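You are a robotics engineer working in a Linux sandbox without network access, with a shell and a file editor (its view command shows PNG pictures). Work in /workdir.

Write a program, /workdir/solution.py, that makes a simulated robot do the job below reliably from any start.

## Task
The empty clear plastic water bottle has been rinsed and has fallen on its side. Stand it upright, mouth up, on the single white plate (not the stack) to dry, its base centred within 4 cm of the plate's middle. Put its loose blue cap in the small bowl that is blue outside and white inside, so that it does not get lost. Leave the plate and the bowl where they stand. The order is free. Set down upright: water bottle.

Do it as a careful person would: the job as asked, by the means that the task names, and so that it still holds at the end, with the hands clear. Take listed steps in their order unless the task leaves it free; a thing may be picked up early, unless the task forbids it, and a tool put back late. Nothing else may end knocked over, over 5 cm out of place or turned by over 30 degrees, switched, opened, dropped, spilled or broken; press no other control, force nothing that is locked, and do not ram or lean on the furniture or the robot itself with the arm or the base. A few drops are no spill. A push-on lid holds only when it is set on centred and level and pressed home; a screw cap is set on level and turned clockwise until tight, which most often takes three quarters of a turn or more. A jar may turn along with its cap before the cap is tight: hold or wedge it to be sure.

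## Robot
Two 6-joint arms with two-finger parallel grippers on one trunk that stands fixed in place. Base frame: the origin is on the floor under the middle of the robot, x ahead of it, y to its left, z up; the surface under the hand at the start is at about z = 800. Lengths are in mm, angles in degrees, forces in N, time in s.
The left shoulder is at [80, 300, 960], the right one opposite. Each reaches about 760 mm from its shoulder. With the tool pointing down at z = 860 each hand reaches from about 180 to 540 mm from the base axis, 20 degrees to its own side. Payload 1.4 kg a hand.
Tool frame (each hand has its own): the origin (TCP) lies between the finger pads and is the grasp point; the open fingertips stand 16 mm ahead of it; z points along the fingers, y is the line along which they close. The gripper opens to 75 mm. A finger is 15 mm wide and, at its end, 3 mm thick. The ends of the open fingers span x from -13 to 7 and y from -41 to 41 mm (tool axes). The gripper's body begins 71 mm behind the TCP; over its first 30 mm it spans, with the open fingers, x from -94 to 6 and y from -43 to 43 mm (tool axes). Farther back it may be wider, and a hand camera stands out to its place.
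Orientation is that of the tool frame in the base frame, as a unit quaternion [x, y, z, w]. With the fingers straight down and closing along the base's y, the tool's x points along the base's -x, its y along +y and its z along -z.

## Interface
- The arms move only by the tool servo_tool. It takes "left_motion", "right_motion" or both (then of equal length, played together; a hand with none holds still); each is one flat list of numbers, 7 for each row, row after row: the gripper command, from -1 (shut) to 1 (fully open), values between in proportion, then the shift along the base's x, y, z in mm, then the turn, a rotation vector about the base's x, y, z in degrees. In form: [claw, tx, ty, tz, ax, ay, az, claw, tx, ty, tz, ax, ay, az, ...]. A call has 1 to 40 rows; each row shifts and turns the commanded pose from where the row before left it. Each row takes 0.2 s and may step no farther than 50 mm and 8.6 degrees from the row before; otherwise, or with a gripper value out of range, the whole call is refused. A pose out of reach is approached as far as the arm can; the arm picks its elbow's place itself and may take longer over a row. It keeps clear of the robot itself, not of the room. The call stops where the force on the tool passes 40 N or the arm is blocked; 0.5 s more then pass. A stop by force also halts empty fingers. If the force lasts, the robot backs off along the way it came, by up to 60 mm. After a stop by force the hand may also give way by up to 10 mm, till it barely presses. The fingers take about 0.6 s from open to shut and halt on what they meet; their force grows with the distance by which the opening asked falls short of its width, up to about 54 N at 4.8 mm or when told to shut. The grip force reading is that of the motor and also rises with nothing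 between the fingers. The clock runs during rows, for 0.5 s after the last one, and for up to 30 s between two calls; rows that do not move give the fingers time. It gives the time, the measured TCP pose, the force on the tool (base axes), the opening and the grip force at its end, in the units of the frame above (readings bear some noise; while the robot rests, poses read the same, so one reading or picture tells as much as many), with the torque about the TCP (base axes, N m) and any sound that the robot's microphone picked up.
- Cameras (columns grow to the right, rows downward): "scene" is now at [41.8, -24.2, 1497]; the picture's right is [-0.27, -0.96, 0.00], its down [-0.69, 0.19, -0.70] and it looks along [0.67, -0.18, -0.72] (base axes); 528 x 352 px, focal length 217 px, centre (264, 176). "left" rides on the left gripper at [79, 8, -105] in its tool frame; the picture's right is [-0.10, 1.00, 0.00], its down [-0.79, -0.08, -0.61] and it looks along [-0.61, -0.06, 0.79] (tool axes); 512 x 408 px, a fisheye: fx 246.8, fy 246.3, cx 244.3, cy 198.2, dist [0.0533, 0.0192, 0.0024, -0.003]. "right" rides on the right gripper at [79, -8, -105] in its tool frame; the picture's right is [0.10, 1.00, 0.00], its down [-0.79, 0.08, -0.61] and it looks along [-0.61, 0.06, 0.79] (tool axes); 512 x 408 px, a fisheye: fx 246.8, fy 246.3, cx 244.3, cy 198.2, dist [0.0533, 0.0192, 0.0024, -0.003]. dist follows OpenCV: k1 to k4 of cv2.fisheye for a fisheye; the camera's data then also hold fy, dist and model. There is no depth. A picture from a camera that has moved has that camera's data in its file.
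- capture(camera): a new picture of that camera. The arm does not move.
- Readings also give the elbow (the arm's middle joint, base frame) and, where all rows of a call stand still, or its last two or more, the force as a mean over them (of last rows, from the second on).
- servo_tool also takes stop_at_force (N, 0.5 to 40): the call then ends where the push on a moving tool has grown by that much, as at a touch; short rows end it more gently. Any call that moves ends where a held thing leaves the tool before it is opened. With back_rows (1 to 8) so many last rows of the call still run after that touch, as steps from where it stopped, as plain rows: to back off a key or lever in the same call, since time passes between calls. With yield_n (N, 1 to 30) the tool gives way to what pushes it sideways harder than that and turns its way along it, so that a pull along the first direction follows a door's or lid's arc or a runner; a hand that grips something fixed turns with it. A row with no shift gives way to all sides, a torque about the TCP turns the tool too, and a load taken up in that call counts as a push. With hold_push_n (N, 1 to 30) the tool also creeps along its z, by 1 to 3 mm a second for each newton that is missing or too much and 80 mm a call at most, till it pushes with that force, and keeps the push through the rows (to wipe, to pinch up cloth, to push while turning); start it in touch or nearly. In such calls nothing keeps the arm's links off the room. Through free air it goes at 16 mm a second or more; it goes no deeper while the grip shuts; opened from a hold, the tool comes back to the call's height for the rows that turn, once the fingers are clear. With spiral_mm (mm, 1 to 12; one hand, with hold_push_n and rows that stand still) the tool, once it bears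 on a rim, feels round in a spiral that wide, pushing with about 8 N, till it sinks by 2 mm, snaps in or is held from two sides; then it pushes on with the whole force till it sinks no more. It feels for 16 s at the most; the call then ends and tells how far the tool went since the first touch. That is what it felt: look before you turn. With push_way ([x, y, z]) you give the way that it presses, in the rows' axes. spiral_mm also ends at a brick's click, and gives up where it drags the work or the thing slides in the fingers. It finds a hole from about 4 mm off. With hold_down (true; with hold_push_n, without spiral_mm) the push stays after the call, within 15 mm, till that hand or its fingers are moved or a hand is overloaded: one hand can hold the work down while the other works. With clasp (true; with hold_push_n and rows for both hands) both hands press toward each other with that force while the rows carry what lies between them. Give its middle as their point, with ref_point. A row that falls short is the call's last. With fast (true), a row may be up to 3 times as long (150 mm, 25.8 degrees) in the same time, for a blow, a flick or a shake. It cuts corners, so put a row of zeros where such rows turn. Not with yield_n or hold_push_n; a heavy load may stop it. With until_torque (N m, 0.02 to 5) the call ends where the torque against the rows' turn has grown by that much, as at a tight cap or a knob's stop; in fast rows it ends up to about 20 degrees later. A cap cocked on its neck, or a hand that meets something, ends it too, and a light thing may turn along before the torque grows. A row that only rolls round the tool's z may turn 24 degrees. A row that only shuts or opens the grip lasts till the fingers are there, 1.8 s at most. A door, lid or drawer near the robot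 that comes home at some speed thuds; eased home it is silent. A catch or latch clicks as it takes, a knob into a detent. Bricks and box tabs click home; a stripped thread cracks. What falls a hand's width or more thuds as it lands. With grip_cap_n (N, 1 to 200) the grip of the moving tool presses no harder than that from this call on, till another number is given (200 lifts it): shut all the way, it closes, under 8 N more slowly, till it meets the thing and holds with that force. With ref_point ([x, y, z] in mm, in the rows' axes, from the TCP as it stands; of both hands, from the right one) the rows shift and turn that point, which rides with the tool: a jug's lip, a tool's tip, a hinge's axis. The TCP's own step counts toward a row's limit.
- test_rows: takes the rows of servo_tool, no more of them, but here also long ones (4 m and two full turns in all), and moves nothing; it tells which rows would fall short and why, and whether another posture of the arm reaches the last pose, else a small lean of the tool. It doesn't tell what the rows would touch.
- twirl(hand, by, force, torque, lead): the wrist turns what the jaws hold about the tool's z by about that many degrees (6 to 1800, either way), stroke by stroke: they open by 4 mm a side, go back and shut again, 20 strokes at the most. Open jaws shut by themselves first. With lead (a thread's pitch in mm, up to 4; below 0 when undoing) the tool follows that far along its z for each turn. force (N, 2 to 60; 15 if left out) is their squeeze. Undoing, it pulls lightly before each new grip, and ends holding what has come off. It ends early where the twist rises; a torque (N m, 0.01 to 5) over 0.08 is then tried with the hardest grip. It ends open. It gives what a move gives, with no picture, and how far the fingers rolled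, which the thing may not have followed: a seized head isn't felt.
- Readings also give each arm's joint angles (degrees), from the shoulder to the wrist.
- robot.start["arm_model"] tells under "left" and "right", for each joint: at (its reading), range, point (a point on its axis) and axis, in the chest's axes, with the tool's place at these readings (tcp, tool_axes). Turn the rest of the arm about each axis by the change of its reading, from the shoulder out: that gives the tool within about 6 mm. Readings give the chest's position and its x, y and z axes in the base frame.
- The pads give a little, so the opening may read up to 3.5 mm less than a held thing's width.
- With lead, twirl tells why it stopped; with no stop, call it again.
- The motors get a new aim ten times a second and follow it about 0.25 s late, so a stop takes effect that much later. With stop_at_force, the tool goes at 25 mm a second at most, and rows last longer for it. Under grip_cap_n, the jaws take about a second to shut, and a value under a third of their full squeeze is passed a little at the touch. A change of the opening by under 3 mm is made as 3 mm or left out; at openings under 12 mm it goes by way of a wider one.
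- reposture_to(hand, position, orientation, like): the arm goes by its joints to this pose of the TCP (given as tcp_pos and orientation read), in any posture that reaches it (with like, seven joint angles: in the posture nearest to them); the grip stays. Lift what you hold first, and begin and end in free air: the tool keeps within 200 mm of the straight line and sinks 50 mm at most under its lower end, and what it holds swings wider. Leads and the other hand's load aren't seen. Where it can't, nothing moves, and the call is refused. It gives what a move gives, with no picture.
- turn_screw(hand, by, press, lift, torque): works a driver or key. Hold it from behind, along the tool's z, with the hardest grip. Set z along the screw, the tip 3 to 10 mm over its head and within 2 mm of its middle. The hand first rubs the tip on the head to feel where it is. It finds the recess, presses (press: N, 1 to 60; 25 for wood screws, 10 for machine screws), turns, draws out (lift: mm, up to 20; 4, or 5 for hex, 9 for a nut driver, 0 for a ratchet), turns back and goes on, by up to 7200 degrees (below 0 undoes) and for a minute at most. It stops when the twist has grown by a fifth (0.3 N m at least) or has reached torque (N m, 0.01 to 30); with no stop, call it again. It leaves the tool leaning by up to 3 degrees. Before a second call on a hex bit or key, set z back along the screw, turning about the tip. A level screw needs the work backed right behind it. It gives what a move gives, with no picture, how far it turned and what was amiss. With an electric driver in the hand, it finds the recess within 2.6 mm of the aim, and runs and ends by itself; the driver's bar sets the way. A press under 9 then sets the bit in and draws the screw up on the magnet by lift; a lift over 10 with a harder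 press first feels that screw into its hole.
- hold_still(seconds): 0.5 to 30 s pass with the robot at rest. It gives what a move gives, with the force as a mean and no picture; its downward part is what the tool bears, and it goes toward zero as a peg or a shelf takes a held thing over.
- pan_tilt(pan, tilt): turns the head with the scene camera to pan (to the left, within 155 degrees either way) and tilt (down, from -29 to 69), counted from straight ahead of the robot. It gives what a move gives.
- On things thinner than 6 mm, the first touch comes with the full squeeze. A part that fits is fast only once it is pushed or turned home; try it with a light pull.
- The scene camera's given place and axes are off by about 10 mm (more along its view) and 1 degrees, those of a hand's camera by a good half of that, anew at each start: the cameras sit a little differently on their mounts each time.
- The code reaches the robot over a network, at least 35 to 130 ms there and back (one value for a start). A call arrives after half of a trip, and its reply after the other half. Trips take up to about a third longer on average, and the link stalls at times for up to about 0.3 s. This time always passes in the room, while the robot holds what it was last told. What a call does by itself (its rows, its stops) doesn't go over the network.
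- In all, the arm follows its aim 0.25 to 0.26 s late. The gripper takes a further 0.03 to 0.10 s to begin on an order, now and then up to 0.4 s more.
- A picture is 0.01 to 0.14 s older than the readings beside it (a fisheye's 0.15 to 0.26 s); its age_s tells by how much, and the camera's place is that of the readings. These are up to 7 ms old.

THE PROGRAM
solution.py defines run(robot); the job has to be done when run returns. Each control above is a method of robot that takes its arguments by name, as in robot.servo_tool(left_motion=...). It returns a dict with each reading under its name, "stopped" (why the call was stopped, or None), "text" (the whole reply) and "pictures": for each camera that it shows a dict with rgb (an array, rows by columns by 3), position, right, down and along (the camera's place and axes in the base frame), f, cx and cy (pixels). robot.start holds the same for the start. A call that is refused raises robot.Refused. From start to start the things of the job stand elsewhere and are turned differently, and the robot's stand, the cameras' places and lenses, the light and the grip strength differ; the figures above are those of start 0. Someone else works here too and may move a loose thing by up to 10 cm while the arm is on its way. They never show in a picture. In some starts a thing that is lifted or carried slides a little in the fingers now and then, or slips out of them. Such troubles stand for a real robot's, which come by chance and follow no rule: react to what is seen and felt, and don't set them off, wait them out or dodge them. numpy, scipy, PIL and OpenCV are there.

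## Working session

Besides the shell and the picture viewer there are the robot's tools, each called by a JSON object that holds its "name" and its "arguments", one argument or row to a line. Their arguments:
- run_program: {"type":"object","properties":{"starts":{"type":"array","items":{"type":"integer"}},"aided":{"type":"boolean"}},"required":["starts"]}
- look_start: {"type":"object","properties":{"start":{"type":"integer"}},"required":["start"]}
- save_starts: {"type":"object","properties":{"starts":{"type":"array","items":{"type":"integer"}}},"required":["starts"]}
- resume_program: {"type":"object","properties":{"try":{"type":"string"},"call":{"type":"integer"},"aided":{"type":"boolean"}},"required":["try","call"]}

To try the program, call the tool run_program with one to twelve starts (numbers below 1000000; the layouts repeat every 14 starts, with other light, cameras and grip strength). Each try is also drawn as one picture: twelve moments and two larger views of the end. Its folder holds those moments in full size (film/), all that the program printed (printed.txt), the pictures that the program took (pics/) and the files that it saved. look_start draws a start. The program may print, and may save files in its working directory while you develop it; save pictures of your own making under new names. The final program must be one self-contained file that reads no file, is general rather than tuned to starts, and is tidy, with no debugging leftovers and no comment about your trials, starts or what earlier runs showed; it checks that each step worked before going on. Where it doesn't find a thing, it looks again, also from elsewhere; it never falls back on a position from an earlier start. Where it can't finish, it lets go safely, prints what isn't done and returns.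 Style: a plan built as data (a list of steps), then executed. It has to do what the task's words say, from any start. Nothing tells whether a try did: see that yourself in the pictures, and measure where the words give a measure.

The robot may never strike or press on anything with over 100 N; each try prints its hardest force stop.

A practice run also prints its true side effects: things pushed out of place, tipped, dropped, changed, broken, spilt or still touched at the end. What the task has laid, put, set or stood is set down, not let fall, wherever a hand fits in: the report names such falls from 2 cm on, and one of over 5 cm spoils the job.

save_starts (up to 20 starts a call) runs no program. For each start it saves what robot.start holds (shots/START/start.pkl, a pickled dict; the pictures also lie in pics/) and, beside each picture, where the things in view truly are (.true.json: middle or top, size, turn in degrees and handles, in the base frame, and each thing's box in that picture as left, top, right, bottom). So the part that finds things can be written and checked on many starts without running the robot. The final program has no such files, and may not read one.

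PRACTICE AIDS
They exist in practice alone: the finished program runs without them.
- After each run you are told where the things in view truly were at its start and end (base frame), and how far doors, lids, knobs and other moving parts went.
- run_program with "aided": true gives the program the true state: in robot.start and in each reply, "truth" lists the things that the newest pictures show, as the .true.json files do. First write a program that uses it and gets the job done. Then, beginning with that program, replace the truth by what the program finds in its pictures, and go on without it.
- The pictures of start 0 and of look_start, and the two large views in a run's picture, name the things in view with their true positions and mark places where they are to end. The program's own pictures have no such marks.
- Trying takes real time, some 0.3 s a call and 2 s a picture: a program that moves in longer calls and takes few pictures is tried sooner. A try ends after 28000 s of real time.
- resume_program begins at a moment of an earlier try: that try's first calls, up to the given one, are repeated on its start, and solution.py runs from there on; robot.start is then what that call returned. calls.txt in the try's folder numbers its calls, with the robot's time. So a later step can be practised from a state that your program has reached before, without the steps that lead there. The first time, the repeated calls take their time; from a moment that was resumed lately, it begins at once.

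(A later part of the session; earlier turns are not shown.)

```bash
cd /workdir && ls && wc -l parts/* && cat parts/a0_const.py parts/a_geom.py parts/b_see.py
```

```text
build.sh
clean.py
faults.sh
kin_dev.py
lib_dev.py
parts
parts_v1
parts_v2
pics
runs
shots
solution.py
start0
   41 parts/a0_const.py
  165 parts/a_geom.py
  314 parts/b_see.py
   51 parts/c_kin.py
  198 parts/d_arm.py
   96 parts/e_job.py
  339 parts/f_steps.py
   83 parts/x_exp1.py
   67 parts/x_exp2.py
  103 parts/z_dev.py
 1457 total
"""Stand the fallen water bottle on the single plate and put its cap in the blue bowl.

The head camera tells roughly where things are; the hand cameras measure them, and check each result.
Lengths are in mm and angles in degrees, in the base frame unless a tool frame is named.
"""
from collections import namedtuple
from contextlib import suppress
from copy import copy
from functools import partial
from itertools import cycle, product

import cv2
import numpy as np
from scipy.spatial.transform import Rotation

UP = np.array([0.0, 0.0, 1.0])
COUNTER = 800.0
WORK_AREA = ((290, 720), (-620, 430))

# The things. A dish's profile is its height over the counter by the distance from its middle.
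PLATE_RADIUS, PLATE_RIM, PLATE_FLOOR = 99.3, 19.0, 6.0
BOWL_RADIUS, BOWL_RIM, BOWL_FLOOR = 59.2, 57.0, 7.5
PLATE_PROFILE = ((55, PLATE_RADIUS), (PLATE_FLOOR, PLATE_RIM))
BOWL_PROFILE = ((24, 42, BOWL_RADIUS), (BOWL_FLOOR, 25, BOWL_RIM))
CAP_RADIUS, CAP_HEIGHT = 15.2, 12.2
BOTTLE_RADIUS, NECK_RADIUS = 32.7, 15.4
# Heights along the bottle, from the middle of its label.
BASE, LABEL_BAND, LABEL_LINE, NECK_RING, MOUTH = -89.0, -22.5, 24.6, 111.5, 124.0
BOTTLE_OUTLINE = (*((height, BOTTLE_RADIUS) for height in (BASE, BASE / 2, 0, 50)), (MOUTH, NECK_RADIUS))
BOWL_OUTLINE = ((0, BOWL_RADIUS + 2), (-30, 48), (-BOWL_RIM, 28))

# The hand, in its tool frame; y counts from a finger's inner face.
FINGER_OUTLINE = ((-38, 0, -30), (-6.6, 0, 15.2), (3.8, 0.5, 16.6), (5, 2.5, 15.6), (5, 7.8, -12), (5, 23, -48))
FINGER_HULL = (*FINGER_OUTLINE, (-7, 3, 15), (5, 5, 2), (-22, 4, -8), (5, 15, -30), (-52, 4, -48), (5, 25, -70))
HAND_BOXES = (((-94, -45, 6), (-45, 0, 45), (-71, -110, -150)),
              ((55, 100), (-25, 25), (-90, -135)),
              ((-90, 0), (-45, 45), (-195, -240)))
CAMERA = np.array([79.0, 0.0, -105.0])
OPEN, CAP_OPENING, CAP_RELEASE = 75.0, 54.0, 39.0
CAP_GAPS, BOTTLE_GAPS = (26, 35), (54, 68)
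CAP_SQUEEZE, BOTTLE_SQUEEZE = 12.0, 8.0


# ---------------------------------------------------------------- geometry

def unit(v):
    v = np.asarray(v, float)
    return v / np.maximum(np.linalg.norm(v, axis=-1, keepdims=True), 1e-9)


def turn(degrees):
    """Rotation matrix of a rotation vector given in degrees."""
    return Rotation.from_rotvec(np.radians(degrees)).as_matrix()


def turn_of(matrix):
    """Rotation vector, in degrees, of a rotation matrix."""
    return np.degrees(Rotation.from_matrix(matrix).as_rotvec())


def heading(degrees):
    """Level unit vector(s) at that angle from the base's x."""
    a = np.radians(degrees)
    return np.stack([np.cos(a), np.sin(a), np.zeros_like(a)], -1)


def angle_between(a, b):
    return float(np.degrees(np.arccos(np.clip(unit(a) @ unit(b), -1, 1))))


def level_gap(a, b):
    """Distance between two points as seen from above."""
    return float(np.linalg.norm((a - b)[:2]))


def swing_onto(a, b):
    """The smallest rotation that turns the direction a onto b."""
    return turn(unit(np.cross(a, b)) * angle_between(a, b))


def pointing(yaw, lean):
    """Orientation of a tool that points down, leaning towards the heading yaw."""
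    return turn(UP * yaw) @ turn([0, -lean, 0]) @ np.diag([-1.0, 1.0, -1.0])


def placed(points, pos, rot):
    """Tool-frame points at many poses: (..., count, 3)."""
    return pos[..., None, :] + points @ np.swapaxes(rot, -1, -2)


def lattice(xs, ys, zs):
    return np.stack(np.meshgrid(xs, ys, zs), -1).reshape(-1, 3)


def circle(centre, axis, radius, count):
    """Points anticlockwise round each axis: (..., 3) gives (..., count, 3)."""
    centre, axis = np.broadcast_arrays(np.asarray(centre, float), unit(axis))
    u = unit(np.cross(axis, np.where(np.abs(axis[..., 2:]) < 0.7, UP, [1.0, 0.0, 0.0])))
    v = np.cross(axis, u)
    a = np.linspace(0, 2 * np.pi, count, endpoint=False)[:, None]
    return centre[..., None, :] + radius * (np.cos(a) * u[..., None, :] + np.sin(a) * v[..., None, :])


def climb(score, start, spread, rounds=12, count=250):
    """Maximise a vectorised score by the cross-entropy method; gives (best, its score)."""
    rng = np.random.default_rng(0)
    mean = best = np.asarray(start, float)
    cov = np.diag(np.square(np.asarray(spread, float)))
    for _ in range(rounds):
        tries = np.vstack([best, rng.multivariate_normal(mean, cov, count)])
        values = score(tries)
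        order = np.argsort(-values)[:count // 8]
        best, top = tries[order[0]], float(values[order[0]])
        steps = tries[order] - mean
        cov = 0.25 * cov + 0.75 * steps.T @ steps / len(steps)
        mean = tries[order].mean(0)
    return best, top


def disc(radius):
    return cv2.getStructuringElement(cv2.MORPH_ELLIPSE, (2 * radius + 1, 2 * radius + 1))


class View:
    """One picture with its camera, and the maps of lightness and blueness made from it."""

    def __init__(self, picture):
        self.rgb = np.asarray(picture["rgb"], np.float32)
        self.pos = np.asarray(picture["position"], float)
        self.axes = np.column_stack([picture["right"], picture["down"], picture["along"]])
        self.focal = np.array([picture["f"], picture.get("fy", picture["f"])])
        self.centre = np.array([picture["cx"], picture["cy"]])
        self.dist = picture["dist"] if picture.get("model") == "fisheye" else None
        self.maps = {}
        self.hidden = np.zeros(self.rgb.shape[:2], np.uint8)

    def carried(self, pos, rot):
        moved = copy(self)
        moved.pos, moved.axes = pos + rot @ self.pos, rot @ self.axes
        return moved

    def seen_from(self, pos, rot):
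        return self.carried(-rot.T @ pos, rot.T)

    def pixels(self, points):
        p = (np.asarray(points, float) - self.pos) @ self.axes
        if self.dist is None:
            return self.centre + self.focal * p[..., :2] / np.maximum(p[..., 2:], 1.0)
        r = np.linalg.norm(p[..., :2], axis=-1, keepdims=True) + 1e-9
        t = np.minimum(np.arctan2(r, p[..., 2:]), 1.5)
        return self.centre + self.focal * p[..., :2] / r * t * np.polyval([*self.dist[::-1], 1], t * t)

    def rays(self, uv):
        flat = (uv - self.centre) / self.focal
        r = np.linalg.norm(flat, axis=-1, keepdims=True) + 1e-9
        t = np.linspace(0, 1.5, 300)
        t = np.arctan(r) if self.dist is None else np.interp(r, t * np.polyval([*self.dist[::-1], 1], t * t), t)
        return np.concatenate([flat / r * np.sin(t), np.cos(t)], -1) @ self.axes.T

    def hide(self, points):
        """Leave out the part of the picture that the hull of these points covers."""
        cv2.fillConvexPoly(self.hidden, cv2.convexHull(np.round(self.pixels(points)).astype(np.int32)), 1)

    def shows(self, uv):
        rows, cols = self.hidden.shape
        spot = np.clip(uv, 2, [cols - 3, rows - 3])
        shown = (spot == uv).all(-1) & (self.hidden[spot[..., 1].astype(int), spot[..., 0].astype(int)] == 0)
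        return shown if self.dist is None else shown & (np.linalg.norm(uv - self.centre, axis=-1) < 275)

    def map(self, kind, blur):
        """'light' and 'blue' are logarithmic, 'tint' is linear blue, 'ink' is near 1 within blur pixels of blue print."""
        if (kind, blur) not in self.maps:
            if kind == "ink":
                blue = self.map("blue", 0.7)
                lines = cv2.morphologyEx(blue, cv2.MORPH_TOPHAT, disc(5))
                ink = np.clip(np.maximum((lines - 0.03) / 0.12, (blue - 0.3) / 0.2), 0, 1)
                made = cv2.GaussianBlur(cv2.dilate(ink, disc(int(blur))), (0, 0), 0.5 + blur / 2)
            elif kind == "tint":
                soft = cv2.GaussianBlur(self.rgb, (0, 0), blur) + 12
                made = (soft[..., 2] - soft[..., 0] * np.median(soft[..., 2] / soft[..., 0])) / np.median(soft)
            else:
                soft = cv2.GaussianBlur(self.rgb, (0, 0), blur) + 12
                made = np.log(soft.mean(2) if kind == "light" else soft[..., 2] / soft[..., 0])
                made -= np.median(made)
            self.maps[kind, blur] = made
        return self.maps[kind, blur]

    def read(self, kind, uv, blur=0.7):
        """A map's values at these pixels."""
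        flat = np.asarray(uv, np.float32).reshape(-1, 2)
        padded = np.pad(flat, ((0, 1024 - len(flat) % 1024), (0, 0))).reshape(-1, 1024, 2)
        values = cv2.remap(self.map(kind, blur), padded, None, cv2.INTER_LINEAR, borderMode=cv2.BORDER_REPLICATE)
        return values.ravel()[:len(flat)].reshape(np.shape(uv)[:-1])

    def outline(self, loop):
        """Pixels of a closed curve and the outward normals there."""
        uv = self.pixels(loop)
        along = unit(np.roll(uv, -1, -2) - np.roll(uv, 1, -2))
        normal = along[..., ::-1] * [1, -1]
        side = ((uv - uv.mean(-2, keepdims=True)) * normal).sum((-1, -2), keepdims=True)
        return uv, normal * np.sign(side)

    def step(self, kind, uv, normal, blur):
        """How much the map falls across these pixels along the normals."""
        reach = (0.6 + blur) * normal
        return self.read(kind, uv - reach, blur) - self.read(kind, uv + reach, blur)


# ---------------------------------------------------------------- finding things

class Found:
    """A round thing: its middle (a dish's: that of its rim; the bottle's: that of its label) and axis."""

    def __init__(self, centre, axis=UP, score=0.0):
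        self.centre, self.axis, self.score = np.asarray(centre, float), unit(axis), score

    def at(self, height):
        return self.centre + height * self.axis

    def carried(self, pos, rot):
        return Found(pos + rot @ self.centre, rot @ self.axis, self.score)

    def seen_from(self, pos, rot):
        return self.carried(-rot.T @ pos, rot.T)


def hull(thing, outline):
    """Points round a thing, by its radius at several heights."""
    return np.vstack([circle(thing.at(height), thing.axis, radius, 12) for height, radius in outline])


def rim_score(view, centre, axis, radius, blur):
    """How well a white dish's rim runs along this circle, from -1 to 1."""
    uv, normal = view.outline(circle(centre, axis, radius, 64))
    light = np.tanh(view.step("light", uv, normal, blur) / 0.2)
    warm = np.tanh(-view.step("blue", uv, normal, blur) / 0.08)
    edge = 0.65 * np.maximum(light, -0.5 * light) + 0.35 * warm
    shown = view.shows(uv)
    return (edge * shown).sum(-1) / np.maximum(shown.sum(-1), 32)


def plate_score(view, centre, axis, blur):
    """The rim, and an even, pale face within it."""
    face = view.pixels(np.concatenate([circle(centre, axis, r, 10) for r in (45, 80)], -2))
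    shown = view.shows(face)
    light, blue = view.read("light", face, 1.6), view.read("blue", face, 1.6)
    white = np.quantile(light, 0.7, -1, keepdims=True)
    even = (np.abs(light - white) < 0.2) & (np.abs(blue - np.median(blue, -1, keepdims=True)) < 0.04) & (blue < 0.03)
    even = (even * shown).sum(-1) / np.maximum(shown.sum(-1), 8)
    return rim_score(view, centre, axis, PLATE_RADIUS, blur) + 0.4 * (np.minimum(even / 0.7, 1) - 1)


def bowl_score(view, centre, axis, blur):
    """The rim, and blue on the part of the outer wall that faces the camera."""
    wall = circle(centre - 12 * axis, axis, BOWL_RADIUS - 3, 16)
    facing = (unit(wall - centre[..., None, :] - 2 * axis[..., None, :]) * unit(view.pos - wall)).sum(-1) > 0.1
    uv = view.pixels(wall)
    facing &= view.shows(uv)
    inside = view.read("blue", view.pixels(circle(centre, axis, 40, 8)), blur)
    blue = np.tanh((view.read("blue", uv, blur) - np.median(inside, -1, keepdims=True)) / 0.3)
    outside = ((blue * facing).sum(-1) + 0.7) / (facing.sum(-1) + 1)
    return rim_score(view, centre, axis, BOWL_RADIUS, blur) + 0.6 * (outside - 1)


def cap_score(view, centre, axis, blur):
    """A blue patch that is bluer or darker than its ground all along the cap's silhouette."""
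    loop = circle(centre, axis, CAP_RADIUS, 32)
    near = ((loop - centre[..., None, :]) * (view.pos - loop)).sum(-1, keepdims=True) > 0
    top = axis * np.sign(((view.pos - centre) * axis).sum(-1, keepdims=True)) * CAP_HEIGHT / 2
    uv, normal = view.pixels(loop + np.where(near, -1, 1) * top[..., None, :]), view.outline(loop)[1]
    edge = np.tanh(view.step("tint", uv, normal, blur) / 0.4 + np.maximum(-view.step("light", uv, normal, blur), 0))
    core = np.tanh(view.read("blue", view.pixels(circle(centre, axis, 10, 8)), blur).mean(-1) / 0.32)
    shown = view.shows(uv)
    return (0.15 + 0.85 * (edge * shown).sum(-1) / np.maximum(shown.sum(-1), 20)) * np.maximum(core, 0)


class Barrel:
    """The wall of the bottle in many trial poses, as one camera sees it; angle 0 faces the camera."""

    def __init__(self, view, centre, axis):
        self.view, self.centre, self.axis = view, centre, axis
        sight = view.pos - centre
        self.distance = np.linalg.norm(sight, axis=-1, keepdims=True)
        self.ahead = (sight * axis).sum(-1, keepdims=True)
        front = sight - self.ahead * axis
        self.reach = np.maximum(np.linalg.norm(front, axis=-1, keepdims=True), BOTTLE_RADIUS + 5)
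        self.limb = np.arccos(BOTTLE_RADIUS / self.reach)
        self.front = unit(front)
        self.side = np.cross(axis, self.front)

    def points(self, height, angle, radius=BOTTLE_RADIUS):
        height, angle = np.asarray(height, float)[..., None], angle[..., None]
        out = np.cos(angle) * self.front[:, None] + np.sin(angle) * self.side[:, None]
        return self.centre[:, None] + height * self.axis[:, None] + radius * out

    def pixels(self, *place):
        return self.view.pixels(self.points(*place))


def off_counter(centre, axis):
    """A penalty for poses of the bottle that would sink into the counter or float over it."""
    heights, radii = np.transpose(BOTTLE_OUTLINE)
    lowest = centre[:, 2:] + heights * axis[:, 2:] - radii * np.linalg.norm(axis[:, :2], axis=1, keepdims=True)
    gap = lowest.min(1) - COUNTER
    return 0.001 * np.square(np.minimum(gap, 0) + np.clip(gap - 14, 0, 12))


def rough_bottle_score(view, centre, axis, blur):
    """Blue near the label's borders and the neck's ring, a pale label, and no blue between them."""
    wall = Barrel(view, centre, axis)
    arc = wall.limb * np.linspace(-0.75, 0.75, 5)
    band, line = (view.read("ink", wall.pixels(height, arc), blur).mean(-1) for height in (LABEL_BAND, LABEL_LINE))
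    neck = wall.pixels(NECK_RING, arc, NECK_RADIUS)
    ring = np.where(view.shows(neck), view.read("ink", neck, blur + 1), 0.5).mean(-1)
    face = wall.pixels([6, 2, 4, 2, 6], arc)
    pale = (np.clip(0.5 + view.read("light", face) / 0.5, 0, 1)
            * np.clip(1 - view.read("blue", face) / 0.12, 0, 1)).mean(-1)
    clear = np.concatenate([wall.pixels([-45, -60, -50, -60, -45], arc), wall.pixels([45, 60, 70, 60, 45], arc, 22),
                            wall.pixels([112, 130, 138, 130, 112], 1.8 * arc, 30)], 1)
    clear = 1 - view.read("ink", clear, 1).mean(-1)
    return ((band + 0.1) * (line + 0.3) * (ring + 0.25) * (pale + 0.05) * clear ** 3) ** 0.5 - off_counter(centre, axis)


def bottle_score(view, centre, axis, blur):
    """The label's two blue borders and its sides, and the blue ring on the neck."""
    wall = Barrel(view, centre, axis)
    pixel = wall.distance / view.focal[0]
    gap = (1.2 + 1.4 * blur) * pixel * np.minimum(wall.distance / wall.reach, 2)
    full = np.clip(0.22 / pixel / max(blur, 0.9), 0.07, 0.3)

    def border(height, half, angle, **weights):
        """How much a band stands out, in a mix of maps, from what lies below it and above it, where it shows."""
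        uv = np.stack([wall.pixels(height + way * (gap + half), angle) for way in (0, -1, 1)])
        on, below, above = sum(weight * view.read(kind, uv, blur) for kind, weight in weights.items())
        return (np.tanh((on - other) / full) * view.shows(uv[0]) for other in (below, above))

    near, far = wall.limb * np.linspace(-0.85, 0.85, 14), np.pi + (np.pi - wall.limb) * np.linspace(-0.6, 0.6, 6)
    below, above = border(LABEL_BAND, 1.0, near, tint=0.5)
    score = (0.9 * below + 0.5 * np.maximum(above, 0)).mean(-1)
    below, above = border(LABEL_LINE, 0.0, near, blue=1, light=-1)
    score += (0.4 * below + 0.6 * np.maximum(np.minimum(below, above), 0)).mean(-1)
    for height, way in ((LABEL_BAND, -1), (LABEL_LINE, 1)):
        open_end = np.clip((way * (wall.ahead - height) / wall.reach)[:, 0] / 0.15, 0, 1)
        score += 0.3 * open_end * np.minimum(*border(height, 0.5, far, blue=1)).mean(-1)
    for way in (-1, 1):
        uv = wall.pixels(np.linspace(LABEL_BAND + 4, LABEL_LINE - 3, 6), way * wall.limb)
        normal = unit(uv[:, -1:] - uv[:, :1])[..., ::-1] * [1, -1]
        edge = np.abs(view.step("light", uv, normal, blur)) + 0.5 * np.abs(view.step("blue", uv, normal, blur))
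        score += 0.4 * np.tanh(edge / 0.3).mean(-1)
    uv, normal = view.outline(circle(centre + NECK_RING * axis, axis, NECK_RADIUS, 20))
    on, out, within = (view.read("blue", uv + way * (1.5 + 1.4 * blur) * normal, blur) for way in (0, 1, -1))
    ring = 0.7 * np.tanh((on - out) / full) + 0.5 * np.tanh((on - within) / full)
    return (score + (ring * view.shows(uv)).mean(-1)) / 3 - off_counter(centre, axis)


def refine(view, score, guess, shift, lean=0.0, blurs=(3.0, 1.6, 0.7), count=200, rounds=8):
    """Fit a thing near a guess; shift (mm) and lean (degrees) tell how far off that may be."""
    across = circle([0, 0, 0], guess.axis, 1.0, 4)[:2]
    doubt = np.maximum([*np.broadcast_to(shift, 3), lean, lean], 1e-3)
    best, spread = np.zeros(5), doubt

    def poses(x):
        return guess.centre + x[..., :3], unit(guess.axis + np.radians(x[..., 3:]) @ across)

    for blur in blurs:
        best, _ = climb(lambda x: score(view, *poses(x), blur) - 0.003 * np.square(x / doubt).sum(-1),
                        best, spread, rounds, count)
        spread = np.minimum(doubt, spread * 0.4)
    return Found(*poses(best), float(score(view, *poses(best[None]), blurs[-1])[0]))


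def spots(view, height, spacing, near=None, within=0.0):
    """A grid over the counter at that height, as far as the view shows it."""
    grid = lattice(*(np.arange(low, high, spacing) for low, high in WORK_AREA), [float(height)])
    if near is not None:
        grid = grid[np.linalg.norm((grid - near)[:, :2], axis=1) < within]
    return grid[view.shows(view.pixels(grid))]


def peaks(view, score, centres, axes, blur, count):
    """The best of these poses that lie apart from each other."""
    values = np.concatenate([score(view, centres[i:i + 4000], axes[i:i + 4000], blur)
                             for i in range(0, len(centres), 4000)] or [[]])
    found = []
    while len(found) < count and np.isfinite(values).any():
        i = np.argmax(values)
        found.append(Found(centres[i], axes[i], values[i]))
        values[(np.linalg.norm(centres - centres[i], axis=1) < 22) & (axes @ axes[i] > 0.9)] = -np.inf
    return found


def fit_round(score, view, guess):
    """A dish or the cap near a guess. The head camera is too far off to tell heights."""
    if view.dist is None:
        return refine(view, score, Found(guess.centre), [4, 4, 1], 0, (0.7,), 80, 5)
    return refine(view, score, Found(guess.centre), [7, 7, 3], 1, (2.5, 1.3, 0.8))


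def find_round(score, height, view, near=None, within=0.0):
    """The likeliest places of a dish or the cap at about that height, best first."""
    grid = spots(view, height, 5, near, within)
    rough = peaks(view, score, grid, np.tile(UP, (len(grid), 1)), 1.0 if view.dist is None else 3.0, 4)
    fits = [fit_round(score, view, guess) for guess in rough]
    return sorted((fit for fit in fits if abs(fit.centre[2] - height) < 20), key=lambda fit: -fit.score)


def fit_bottle(view, guess, lean=3):
    """The bottle near a guess. Its score needs the rough and the fine match alike."""
    slack = int(np.clip(4 * view.focal[0] / np.linalg.norm(guess.centre - view.pos), 1, 6))
    rough = refine(view, rough_bottle_score, guess, 8, lean, (slack, max(slack // 2, 1)), 150, 5)
    fits = [refine(view, bottle_score, start, 5, min(lean, 5), blurs)
            for start, blurs in ((guess, (1 + slack / 3, 1.3, 0.7)), (rough, (1.6, 0.7)))]
    for fit in fits:
        fit.score *= np.clip(rough_bottle_score(view, fit.centre[None], fit.axis[None], 1)[0] / 0.6, 0, 1)
    return max(fits, key=lambda fit: fit.score)


def find_bottle(view, near=None, within=0.0, lying=True):
    """The likeliest poses of the bottle, best first: upright, or lying where blue print is beside something pale."""
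    upright = spots(view, COUNTER + PLATE_FLOOR - BASE, 5, near, within)
    flat = spots(view, COUNTER + BOTTLE_RADIUS + 6, 7, near, within if lying else 0.0)
    round_ = view.pixels(circle(flat + 15 * UP, UP, 24, 16))
    pale = (view.read("light", round_) > 0) & (view.read("blue", round_) < 0.05)
    flat = flat[(view.read("ink", round_, 2).max(-1) > 0.4) & (pale.sum(-1) >= 3)]
    slopes = np.concatenate([unit(heading(np.arange(0, 360, 7.5)) + slope * UP) for slope in (0.24, 0.02, -0.2)])
    slack = 1 if view.dist is None else 4
    fits = []
    for grid, axes, count in ((upright, UP[None], 2), (flat, slopes, 8)):
        rough = peaks(view, rough_bottle_score, np.repeat(grid, len(axes), 0), np.tile(axes, (len(grid), 1)), slack, count)
        fits += [fit_bottle(view, guess, lean=7) for guess in rough]
    return sorted(fits, key=lambda fit: -fit.score)


def follow_label(first, bottle, view):
    """Where a held bottle is in a view, by the print that an earlier view showed on it; all in the tool frame.

    Between the fingers it can slide along itself, slide outwards, roll and swing, but hardly move sideways.
    """
    wall = Barrel(first, bottle.centre[None], bottle.axis[None])
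    heights, angles = np.meshgrid(np.linspace(LABEL_BAND + 1, LABEL_LINE + 1, 30), np.linspace(-0.65, 0.65, 24))
    label = wall.points(heights.ravel(), wall.limb * angles.ravel())[0]
    pivot = bottle.at(-bottle.centre @ bottle.axis)
    doubt = np.array([14, 2.5, 10, 20, 12, 3])

    def moves(x):
        rot = turn(x[..., 3:] * [0, 1, 1]) @ turn(x[..., 3:4] * bottle.axis)
        return pivot + x[..., :3] - rot @ pivot, rot

    def pattern(picture, places, blur):
        uv = picture.pixels(places)
        layers = np.stack([picture.read("light", uv, blur) - picture.read("light", uv, 3 * blur),
                           picture.read("blue", uv, blur) - picture.read("blue", uv, 6 * blur)], -2)
        return unit(layers - layers.mean(-1, keepdims=True))

    def match(x, blur, points=label):
        now = pattern(view, placed(points, *moves(x)), blur)
        unlikely = 0.01 * np.square(x / doubt).sum(-1) + 0.03 * np.tanh(np.abs(x[:, 4]) / 3)
        return (now * pattern(first, points, blur)).sum(-1).mean(-1) - unlikely

    slides = np.array(list(product(range(-18, 40, 3), [0], range(-4, 21, 4), range(-36, 37, 9), range(-18, 25, 6), [0])))
    likeliest = slides[np.argsort(-match(slides, 5, label[::7]))[[0, 5, 20]]]
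    fits = []
    for best in (np.zeros(6), *likeliest):
        for blur, spread, rounds in ((5, 0.25, 5), (2.5, 0.15, 7), (1.2, 0.08, 12)):
            best, score = climb(lambda x: match(x, blur), best, spread * np.minimum(doubt + 3, 15), rounds, 120)
        fits.append(Found(bottle.centre, bottle.axis, score).carried(*moves(best)))
    return max(fits, key=lambda fit: fit.score)


def finger_edges(gap):
    """Points along the silhouette of both fingers, in the tool frame, and its direction at them."""
    corners = np.array(FINGER_OUTLINE) + [0, gap / 2, 0]
    points, along = [], []
    for a, b, count in zip(corners, corners[1:], (12, 3, 3, 8, 8)):
        points.append(a + (b - a) * (np.arange(count)[:, None] + 0.5) / count)
        along.append(np.tile(unit(b - a), (count, 1)))
    points, along = np.vstack(points), np.vstack(along)
    return np.vstack([points, points * [1, -1, 1]]), np.vstack([along, -along * [1, -1, 1]])


def mount_error(view, gap):
    """How far a hand's camera sits from its given place, from a view (in the tool frame) of its own fingers."""
    points, along = finger_edges(gap)

    def score(shift, blur):
        uv, onward = view.pixels(points - shift[:, None]), view.pixels(points + along - shift[:, None])
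        edge = np.tanh(-view.step("light", uv, unit(onward - uv)[..., ::-1] * [1, -1], blur) / 0.3)
        return np.maximum(edge, -0.5 * edge).mean(-1)

    rough, _ = climb(lambda x: score(x, 2.0), np.zeros(3), [6, 6, 7], 8, 400)
    return climb(lambda x: score(x, 0.7), rough, [1.5, 1.5, 1.5], 7)[0]


def hide_hand(view, gap):
    """Mask the hand's own fingers and body in its camera's view (in the tool frame)."""
    finger = np.array([[-8, -1, 17], [6, 4, 17], [6, -1, 17], [7, 10, -12], [7, 26, -48], [7, 26, -72],
                       [-62, -1, -64], [7, -1, -72]]) + [0, gap / 2, 0]
    for part in (finger[:4], finger[[0, 2, 3, 4, 5, 6, 7]]):
        view.hide(part)
        view.hide(part * [1, -1, 1])
    view.hide([[x, y, z] for x, z in ((7, -60), (-20, -58), (0, -110), (-94, -75)) for y in (-55, 0, 55)])


def room_turn(view, doubt):
    """The small turn of the camera, of about doubt degrees, that makes the room's straight edges plumb and level."""
    grey = np.clip(128 + 80 * view.map("light", 0.7), 0, 255).astype(np.uint8)
    lines = cv2.createLineSegmentDetector(cv2.LSD_REFINE_STD, 1.0, 0.6, 1.0).detect(grey)[0]
    ends = np.zeros((0, 2, 2)) if lines is None else lines.reshape(-1, 2, 2).astype(float)
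    length = np.linalg.norm(ends[:, 0] - ends[:, 1], axis=1)
    keep = (length > 14) & view.shows(ends).all(-1) & view.shows(ends.mean(1))
    rays, length = view.rays(ends[keep]), np.minimum(length[keep], 70)
    plane, middle = unit(np.cross(rays[:, 0], rays[:, 1])), unit(rays.sum(1))
    lever = np.sqrt(np.maximum(1 - middle ** 2, 0.05)) * np.radians(0.5 + 18 / length)[:, None]
    best = np.zeros(3)
    for step, width in ((1.1, 1.4), (0.35, 1.0)):
        turns = best + step * lattice(*[np.arange(-7, 8)] * 3)
        misses = (np.abs(np.einsum("nij,mj->nmi", turn(turns), plane)) / lever).min(-1)
        fit = np.exp(-0.5 * (misses / width) ** 2) @ length / 50 - 0.5 * np.square(turns / doubt).sum(-1)
        best = np.average(turns, 0, np.exp(fit - fit.max()))
    return turn(best)
```

```bash
cd /workdir && cat parts/c_kin.py parts/d_arm.py
```

```text
# ---------------------------------------------------------------- the arms

class Linkage:
    """Closed-form kinematics of one arm. Joints: yaw, shoulder, elbow, pitch, swing, roll (degrees)."""

    LOW = np.array([-100, -40, 26, -79, -79, -110])
    HIGH = np.array([100, 105, 160, 79, 79, 110])

    def __init__(self, model, chest):
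        point, axis = np.array(model["point"]) + chest, np.array(model["axis"])
        wrist = point[6] + axis[6] * ((point[5] - point[6]) @ axis[6])
        self.foot = np.array([point[0, 0], point[0, 1], point[1, 2]])
        self.offset = np.linalg.norm(point[1] - self.foot)
        self.upper, self.fore, self.drop = np.linalg.norm(np.diff([*point[[1, 3, 4]], wrist], axis=0), axis=1)
        self.crook = model["at"][3] - angle_between(point[3] - point[1], point[4] - point[3])
        self.wrist = np.array(model["tool_axes"]) @ (wrist - chest - model["tcp"])

    def joints(self, pos, rot):
        wrist = pos + rot @ self.wrist - self.foot
        yaw = np.degrees(np.arctan2(wrist[..., 1], wrist[..., 0]))
        ahead, side, along = heading(yaw), heading(yaw + 90), rot[..., 2]
        swing = (along * side).sum(-1)
        link = unit(along - swing[..., None] * side)
        end = wrist - self.drop * link
        out, up = (end * ahead).sum(-1) - self.offset, end[..., 2]
        cosine = (out ** 2 + up ** 2 - self.upper ** 2 - self.fore ** 2) / (2 * self.upper * self.fore)
        bend = np.arccos(np.clip(cosine, -1, 1))
        shoulder = np.arctan2(out, up) - np.arctan2(self.fore * np.sin(bend), self.upper + self.fore * np.cos(bend))
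        elbow = bend + np.radians(self.crook)
        pitch = np.arctan2((link * ahead).sum(-1), link[..., 2]) % (2 * np.pi) - shoulder - elbow
        level = np.cross(side, link)
        roll = np.arctan2((rot[..., 0] * np.cross(along, level)).sum(-1), (rot[..., 0] * level).sum(-1))
        return np.stack([yaw, *np.degrees([shoulder, elbow, pitch, np.arcsin(np.clip(swing, -1, 1)), roll])], -1)

    def pose(self, joints):
        ahead, side = heading(joints[..., 0]), heading(joints[..., 0] + 90)
        _, shoulder, elbow, pitch, swing, roll = np.radians(np.moveaxis(joints, -1, 0))[..., None]
        upper, fore, link = (np.sin(a) * ahead + np.cos(a) * UP for a in
                             (shoulder, shoulder + elbow - np.radians(self.crook), shoulder + elbow + pitch))
        along, level = link * np.cos(swing) + side * np.sin(swing), np.cross(side, link)
        across = level * np.cos(roll) + np.cross(along, level) * np.sin(roll)
        rot = np.stack([across, np.cross(along, across), along], -1)
        wrist = self.foot + self.offset * ahead + self.upper * upper + self.fore * fore + self.drop * link
        return wrist - rot @ self.wrist, rot

    def slack(self, pos, rot):
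        """Degrees left to the nearest joint's end; below zero where the pose is out of reach."""
        joints = self.joints(pos, rot)
        return np.minimum(joints - self.LOW, self.HIGH - joints).min(-1)


class Setback(Exception):
    """A step did not work, or things are not as they were seen."""


def hand_points(gap):
    """Points on the outside of a hand, in its tool frame."""
    finger = np.array(FINGER_HULL) + [0, gap / 2, 0]
    return np.vstack([finger, finger * [1, -1, 1], *(lattice(*box) for box in HAND_BOXES)])


class Room:
    """Where the things are believed to be, and how much room that leaves."""

    def __init__(self):
        self.plate = self.bowl = self.cap = self.bottle = None

    def plate_floor(self):
        return np.array([*self.plate.centre[:2], COUNTER + PLATE_FLOOR])

    def clearance(self, points, floor=COUNTER, mind_bottle=True):
        """The least distance of each set of points from the floor, the dishes and the bottle."""
        gaps = [points[..., 2] - floor]
        for dish, profile in ((self.plate, PLATE_PROFILE), (self.bowl, BOWL_PROFILE)):
            if dish:
                out = np.linalg.norm((points - dish.centre)[..., :2], axis=-1)
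                beside, above = out - profile[0][-1], points[..., 2] - COUNTER - np.interp(out, *profile)
                gaps.append(np.maximum(beside, above))
        if self.bottle and mind_bottle:
            height = np.clip((points - self.bottle.centre) @ self.bottle.axis, BASE + 15, MOUTH - 25)
            gaps.append(np.linalg.norm(points - self.bottle.at(height[..., None]), axis=-1) - BOTTLE_RADIUS)
        return np.min(gaps, 0).min(-1)


class Arm:
    """One arm with its hand and camera. Poses given to it are true ones: it allows for its skew and its play."""

    PLAY = np.array([0.35, 1.0, 0.65, 0.6, 0.55, 0.4])
    DROOP_LEVER = 270.0
    SHARES = np.linspace(0, 1, 241)[:, None]

    def __init__(self, robot, name, room):
        self.robot, self.name, self.room, self.readings = robot, name, room, robot.start
        self.linkage = Linkage(robot.start["arm_model"][name], np.array(robot.start["chest position"]))
        self.aim, self.way = self.linkage.joints(*self.reading()), np.zeros(6)
        self.skew, self.claw, self.load = np.eye(3), 1.0, None
        self.mount = mount_error(View(robot.start["pictures"][name]).seen_from(*self.reading()), self.gap())
        self.looked_from = None

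    def reading(self):
        return (np.array(self.readings[f"{self.name}_tcp_pos"]),
                Rotation.from_quat(self.readings[f"{self.name}_orientation"]).as_matrix())

    def gap(self):
        return self.readings[f"{self.name}_finger_gap"]

    def true(self, pos, rot):
        """The true pose at a reading. Where the fingers point lower than is read, they also hang lower."""
        true = rot @ self.skew
        return pos - self.DROOP_LEVER * (rot - true)[..., 2, 2, None] * UP, true

    def read(self, pos, rot):
        """The reading at a true pose."""
        read = rot @ self.skew.T
        return pos + self.DROOP_LEVER * (read - rot)[..., 2, 2, None] * UP, read

    def pose(self):
        return self.true(*self.reading())

    def joints(self, pos, rot):
        return self.linkage.joints(*self.read(pos, rot))

    def slack(self, pos, rot):
        return self.linkage.slack(*self.read(pos, rot))

    def bearing(self, point):
        """Heading from the shoulder to a point."""
        x, y, _ = point - self.linkage.foot
        return np.degrees(np.arctan2(y, x))

    def points(self):
        """The hand and the bottle that it may hold, in the tool frame."""
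        return np.vstack([hand_points(self.gap()), *([hull(self.load, BOTTLE_OUTLINE)] if self.load else [])])

    def facing(self, point, rot, distance):
        """The pose that points at a point from that distance, leaning outwards from rot as far as reach demands."""
        rots = turn(np.arange(0, 50, 1.5)[:, None] * heading(self.bearing(point) - 90)) @ rot
        positions = point - distance * rots[..., 2]
        best = np.argmax(np.minimum(self.slack(positions, rots), 2))
        return positions[best], rots[best]

    def look(self):
        """A view from the hand's camera. The room's edges in it tell the hand's skew, which goes with its posture."""
        pos, rot = self.reading()
        view = View(self.robot.capture(camera=self.name)["pictures"][self.name]).seen_from(pos, rot)
        view.pos += self.mount
        hide_hand(view, self.gap())
        doubt = 3.5 if self.looked_from is None else min(1.2 + np.linalg.norm(turn_of(rot @ self.looked_from.T)) / 40, 3)
        self.skew = rot.T @ room_turn(view.carried(*self.pose()), doubt) @ rot @ self.skew
        self.looked_from = rot
        return view.carried(*self.pose())

    def play(self, rows, **options):
        """Run rows of shifts and turns with the present grip."""
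        for first in range(0, len(rows), 40):
            motion = [float(value) for row in rows[first:first + 40] for value in (self.claw, *row)]
            self.readings = self.robot.servo_tool(**{f"{self.name}_motion": motion}, **options)
            if self.readings["stopped"]:
                self.aim = self.linkage.joints(*self.reading())
                raise Setback(f"the {self.name} arm stopped: {self.readings['stopped']}")

    def grip(self, gap, squeeze=200.0):
        self.claw = gap / (OPEN / 2) - 1
        self.play([np.zeros(6)] * (5 if gap == 0 else 2), grip_cap_n=squeeze)

    def send(self, aims):
        """Command these joint angles one after the other, and come to rest."""
        aims = np.vstack([self.aim, aims])
        positions, rots = self.linkage.pose(aims)
        rows = []
        for step in np.hstack([np.diff(positions, axis=0), turn_of(rots[1:] @ np.swapaxes(rots[:-1], 1, 2))]):
            parts = int(max(np.linalg.norm(step[:3]) / 48, np.linalg.norm(step[3:]) / 8.4)) + 1
            rows += [step / parts] * parts
        for step in np.diff(aims, axis=0):
            self.way = np.clip(self.way + 2 * step / self.PLAY, -1, 1)
        self.aim = aims[-1]
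        self.play(rows + [np.zeros(6)])

    def follow(self, positions, rots, pace, keep_sag):
        """Run along a dense path at about pace mm a row, leading each joint by its play."""
        spin = np.linalg.norm(turn_of(rots[1:] @ np.swapaxes(rots[:-1], 1, 2)), axis=1)
        effort = np.cumsum(np.maximum(np.linalg.norm(np.diff(positions, axis=0), axis=1), 5.5 * spin))
        time = np.linspace(0, 1, int(1.4 * effort[-1] / pace) + 3)[1:]
        picks = np.minimum(np.searchsorted(effort, (3 - 2 * time) * time ** 2 * effort[-1]) + 1, len(effort))
        now, wanted = self.linkage.joints(*self.reading()), self.joints(positions[picks], rots[picks])
        sag, way, aims = self.aim - now - self.way * self.PLAY / 2, self.way, []
        for before, joints, share in zip([now, *wanted], wanted, time):
            way = np.clip(way + (joints - before) / 0.1, -1, 1)
            aims.append(joints + way * self.PLAY / 2 + sag * (1 if keep_sag else 1 - share))
        self.send(aims)

    def line(self, pos, rot):
        start, start_rot = self.pose()
        return start + self.SHARES * (pos - start), turn(self.SHARES * turn_of(rot @ start_rot.T)) @ start_rot

    def slide(self, pos, rot, pace=15, within=2.0):
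        """Go straight to a pose nearby, and correct until the readings agree."""
        for _ in range(3):
            self.follow(*self.line(pos, rot), pace, keep_sag=True)
            miss = np.linalg.norm(self.pose()[0] - pos)
            if miss < within:
                break
        if miss > 15:
            raise Setback(f"the {self.name} hand is held up")

    def travel(self, pos, rot):
        """Go to a pose along the lowest path that is within reach and keeps clear of things."""
        first, last = self.joints(*self.pose()), self.joints(pos, rot)
        swept = self.true(*self.linkage.pose(first + self.SHARES * (last - first)))
        arch = np.sin(np.pi * self.SHARES).clip(0) ** 0.7 * UP
        paths = [(positions + rise * arch, rots) for rise in (0, 20, 40, 65, 90, 130, 180)
                 for positions, rots in (self.line(pos, rot), swept)]

        def shortfall(path):
            positions, rots = path[0][::6], path[1][::6]
            slack = self.slack(positions, rots)
            room = self.room.clearance(placed(self.points(), positions, rots), COUNTER + 30)
            return max(min(slack[0], slack[-1], 0) - slack.min() - 2, min(room[0], room[-1], 25) - room.min() - 3, 0)

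        path = min(paths, key=shortfall)
        if shortfall(path) > 15 or self.slack(pos, rot) < -5 or self.room.clearance(placed(self.points(), pos, rot)) < 5:
            raise Setback(f"the {self.name} arm has no clear way")
        self.follow(*path, 28 if self.claw == -1 else 42, keep_sag=False)

    def touch_down(self, depth):
        """Sink in small steps until the hand lags behind them, then take the push off again."""
        pos, rot = self.linkage.pose(self.aim)
        free, lags = self.aim, 0
        for down in np.arange(4, depth, 4):
            height = self.pose()[0][2]
            self.send([self.linkage.joints(pos - down * UP, rot)])
            free, lags = (free, lags + 1) if height - self.pose()[0][2] < 2 else (self.aim, 0)
            if lags == 2:
                self.send([free])
                return
        raise Setback(f"the {self.name} hand felt nothing under it")

    def back_off(self, distance):
        """Draw the hand back along its fingers."""
        pos, rot = self.pose()
        self.slide(*self.facing(pos, rot, distance), within=10)

    def park(self):
        side = 1 if self.name == "left" else -1
        pos, rot = np.array([330.0, 435.0 * side, 1000.0]), pointing(22 * side, 15)
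        if np.linalg.norm(self.pose()[0] - pos) > 30:
            self.travel(pos, rot)
```

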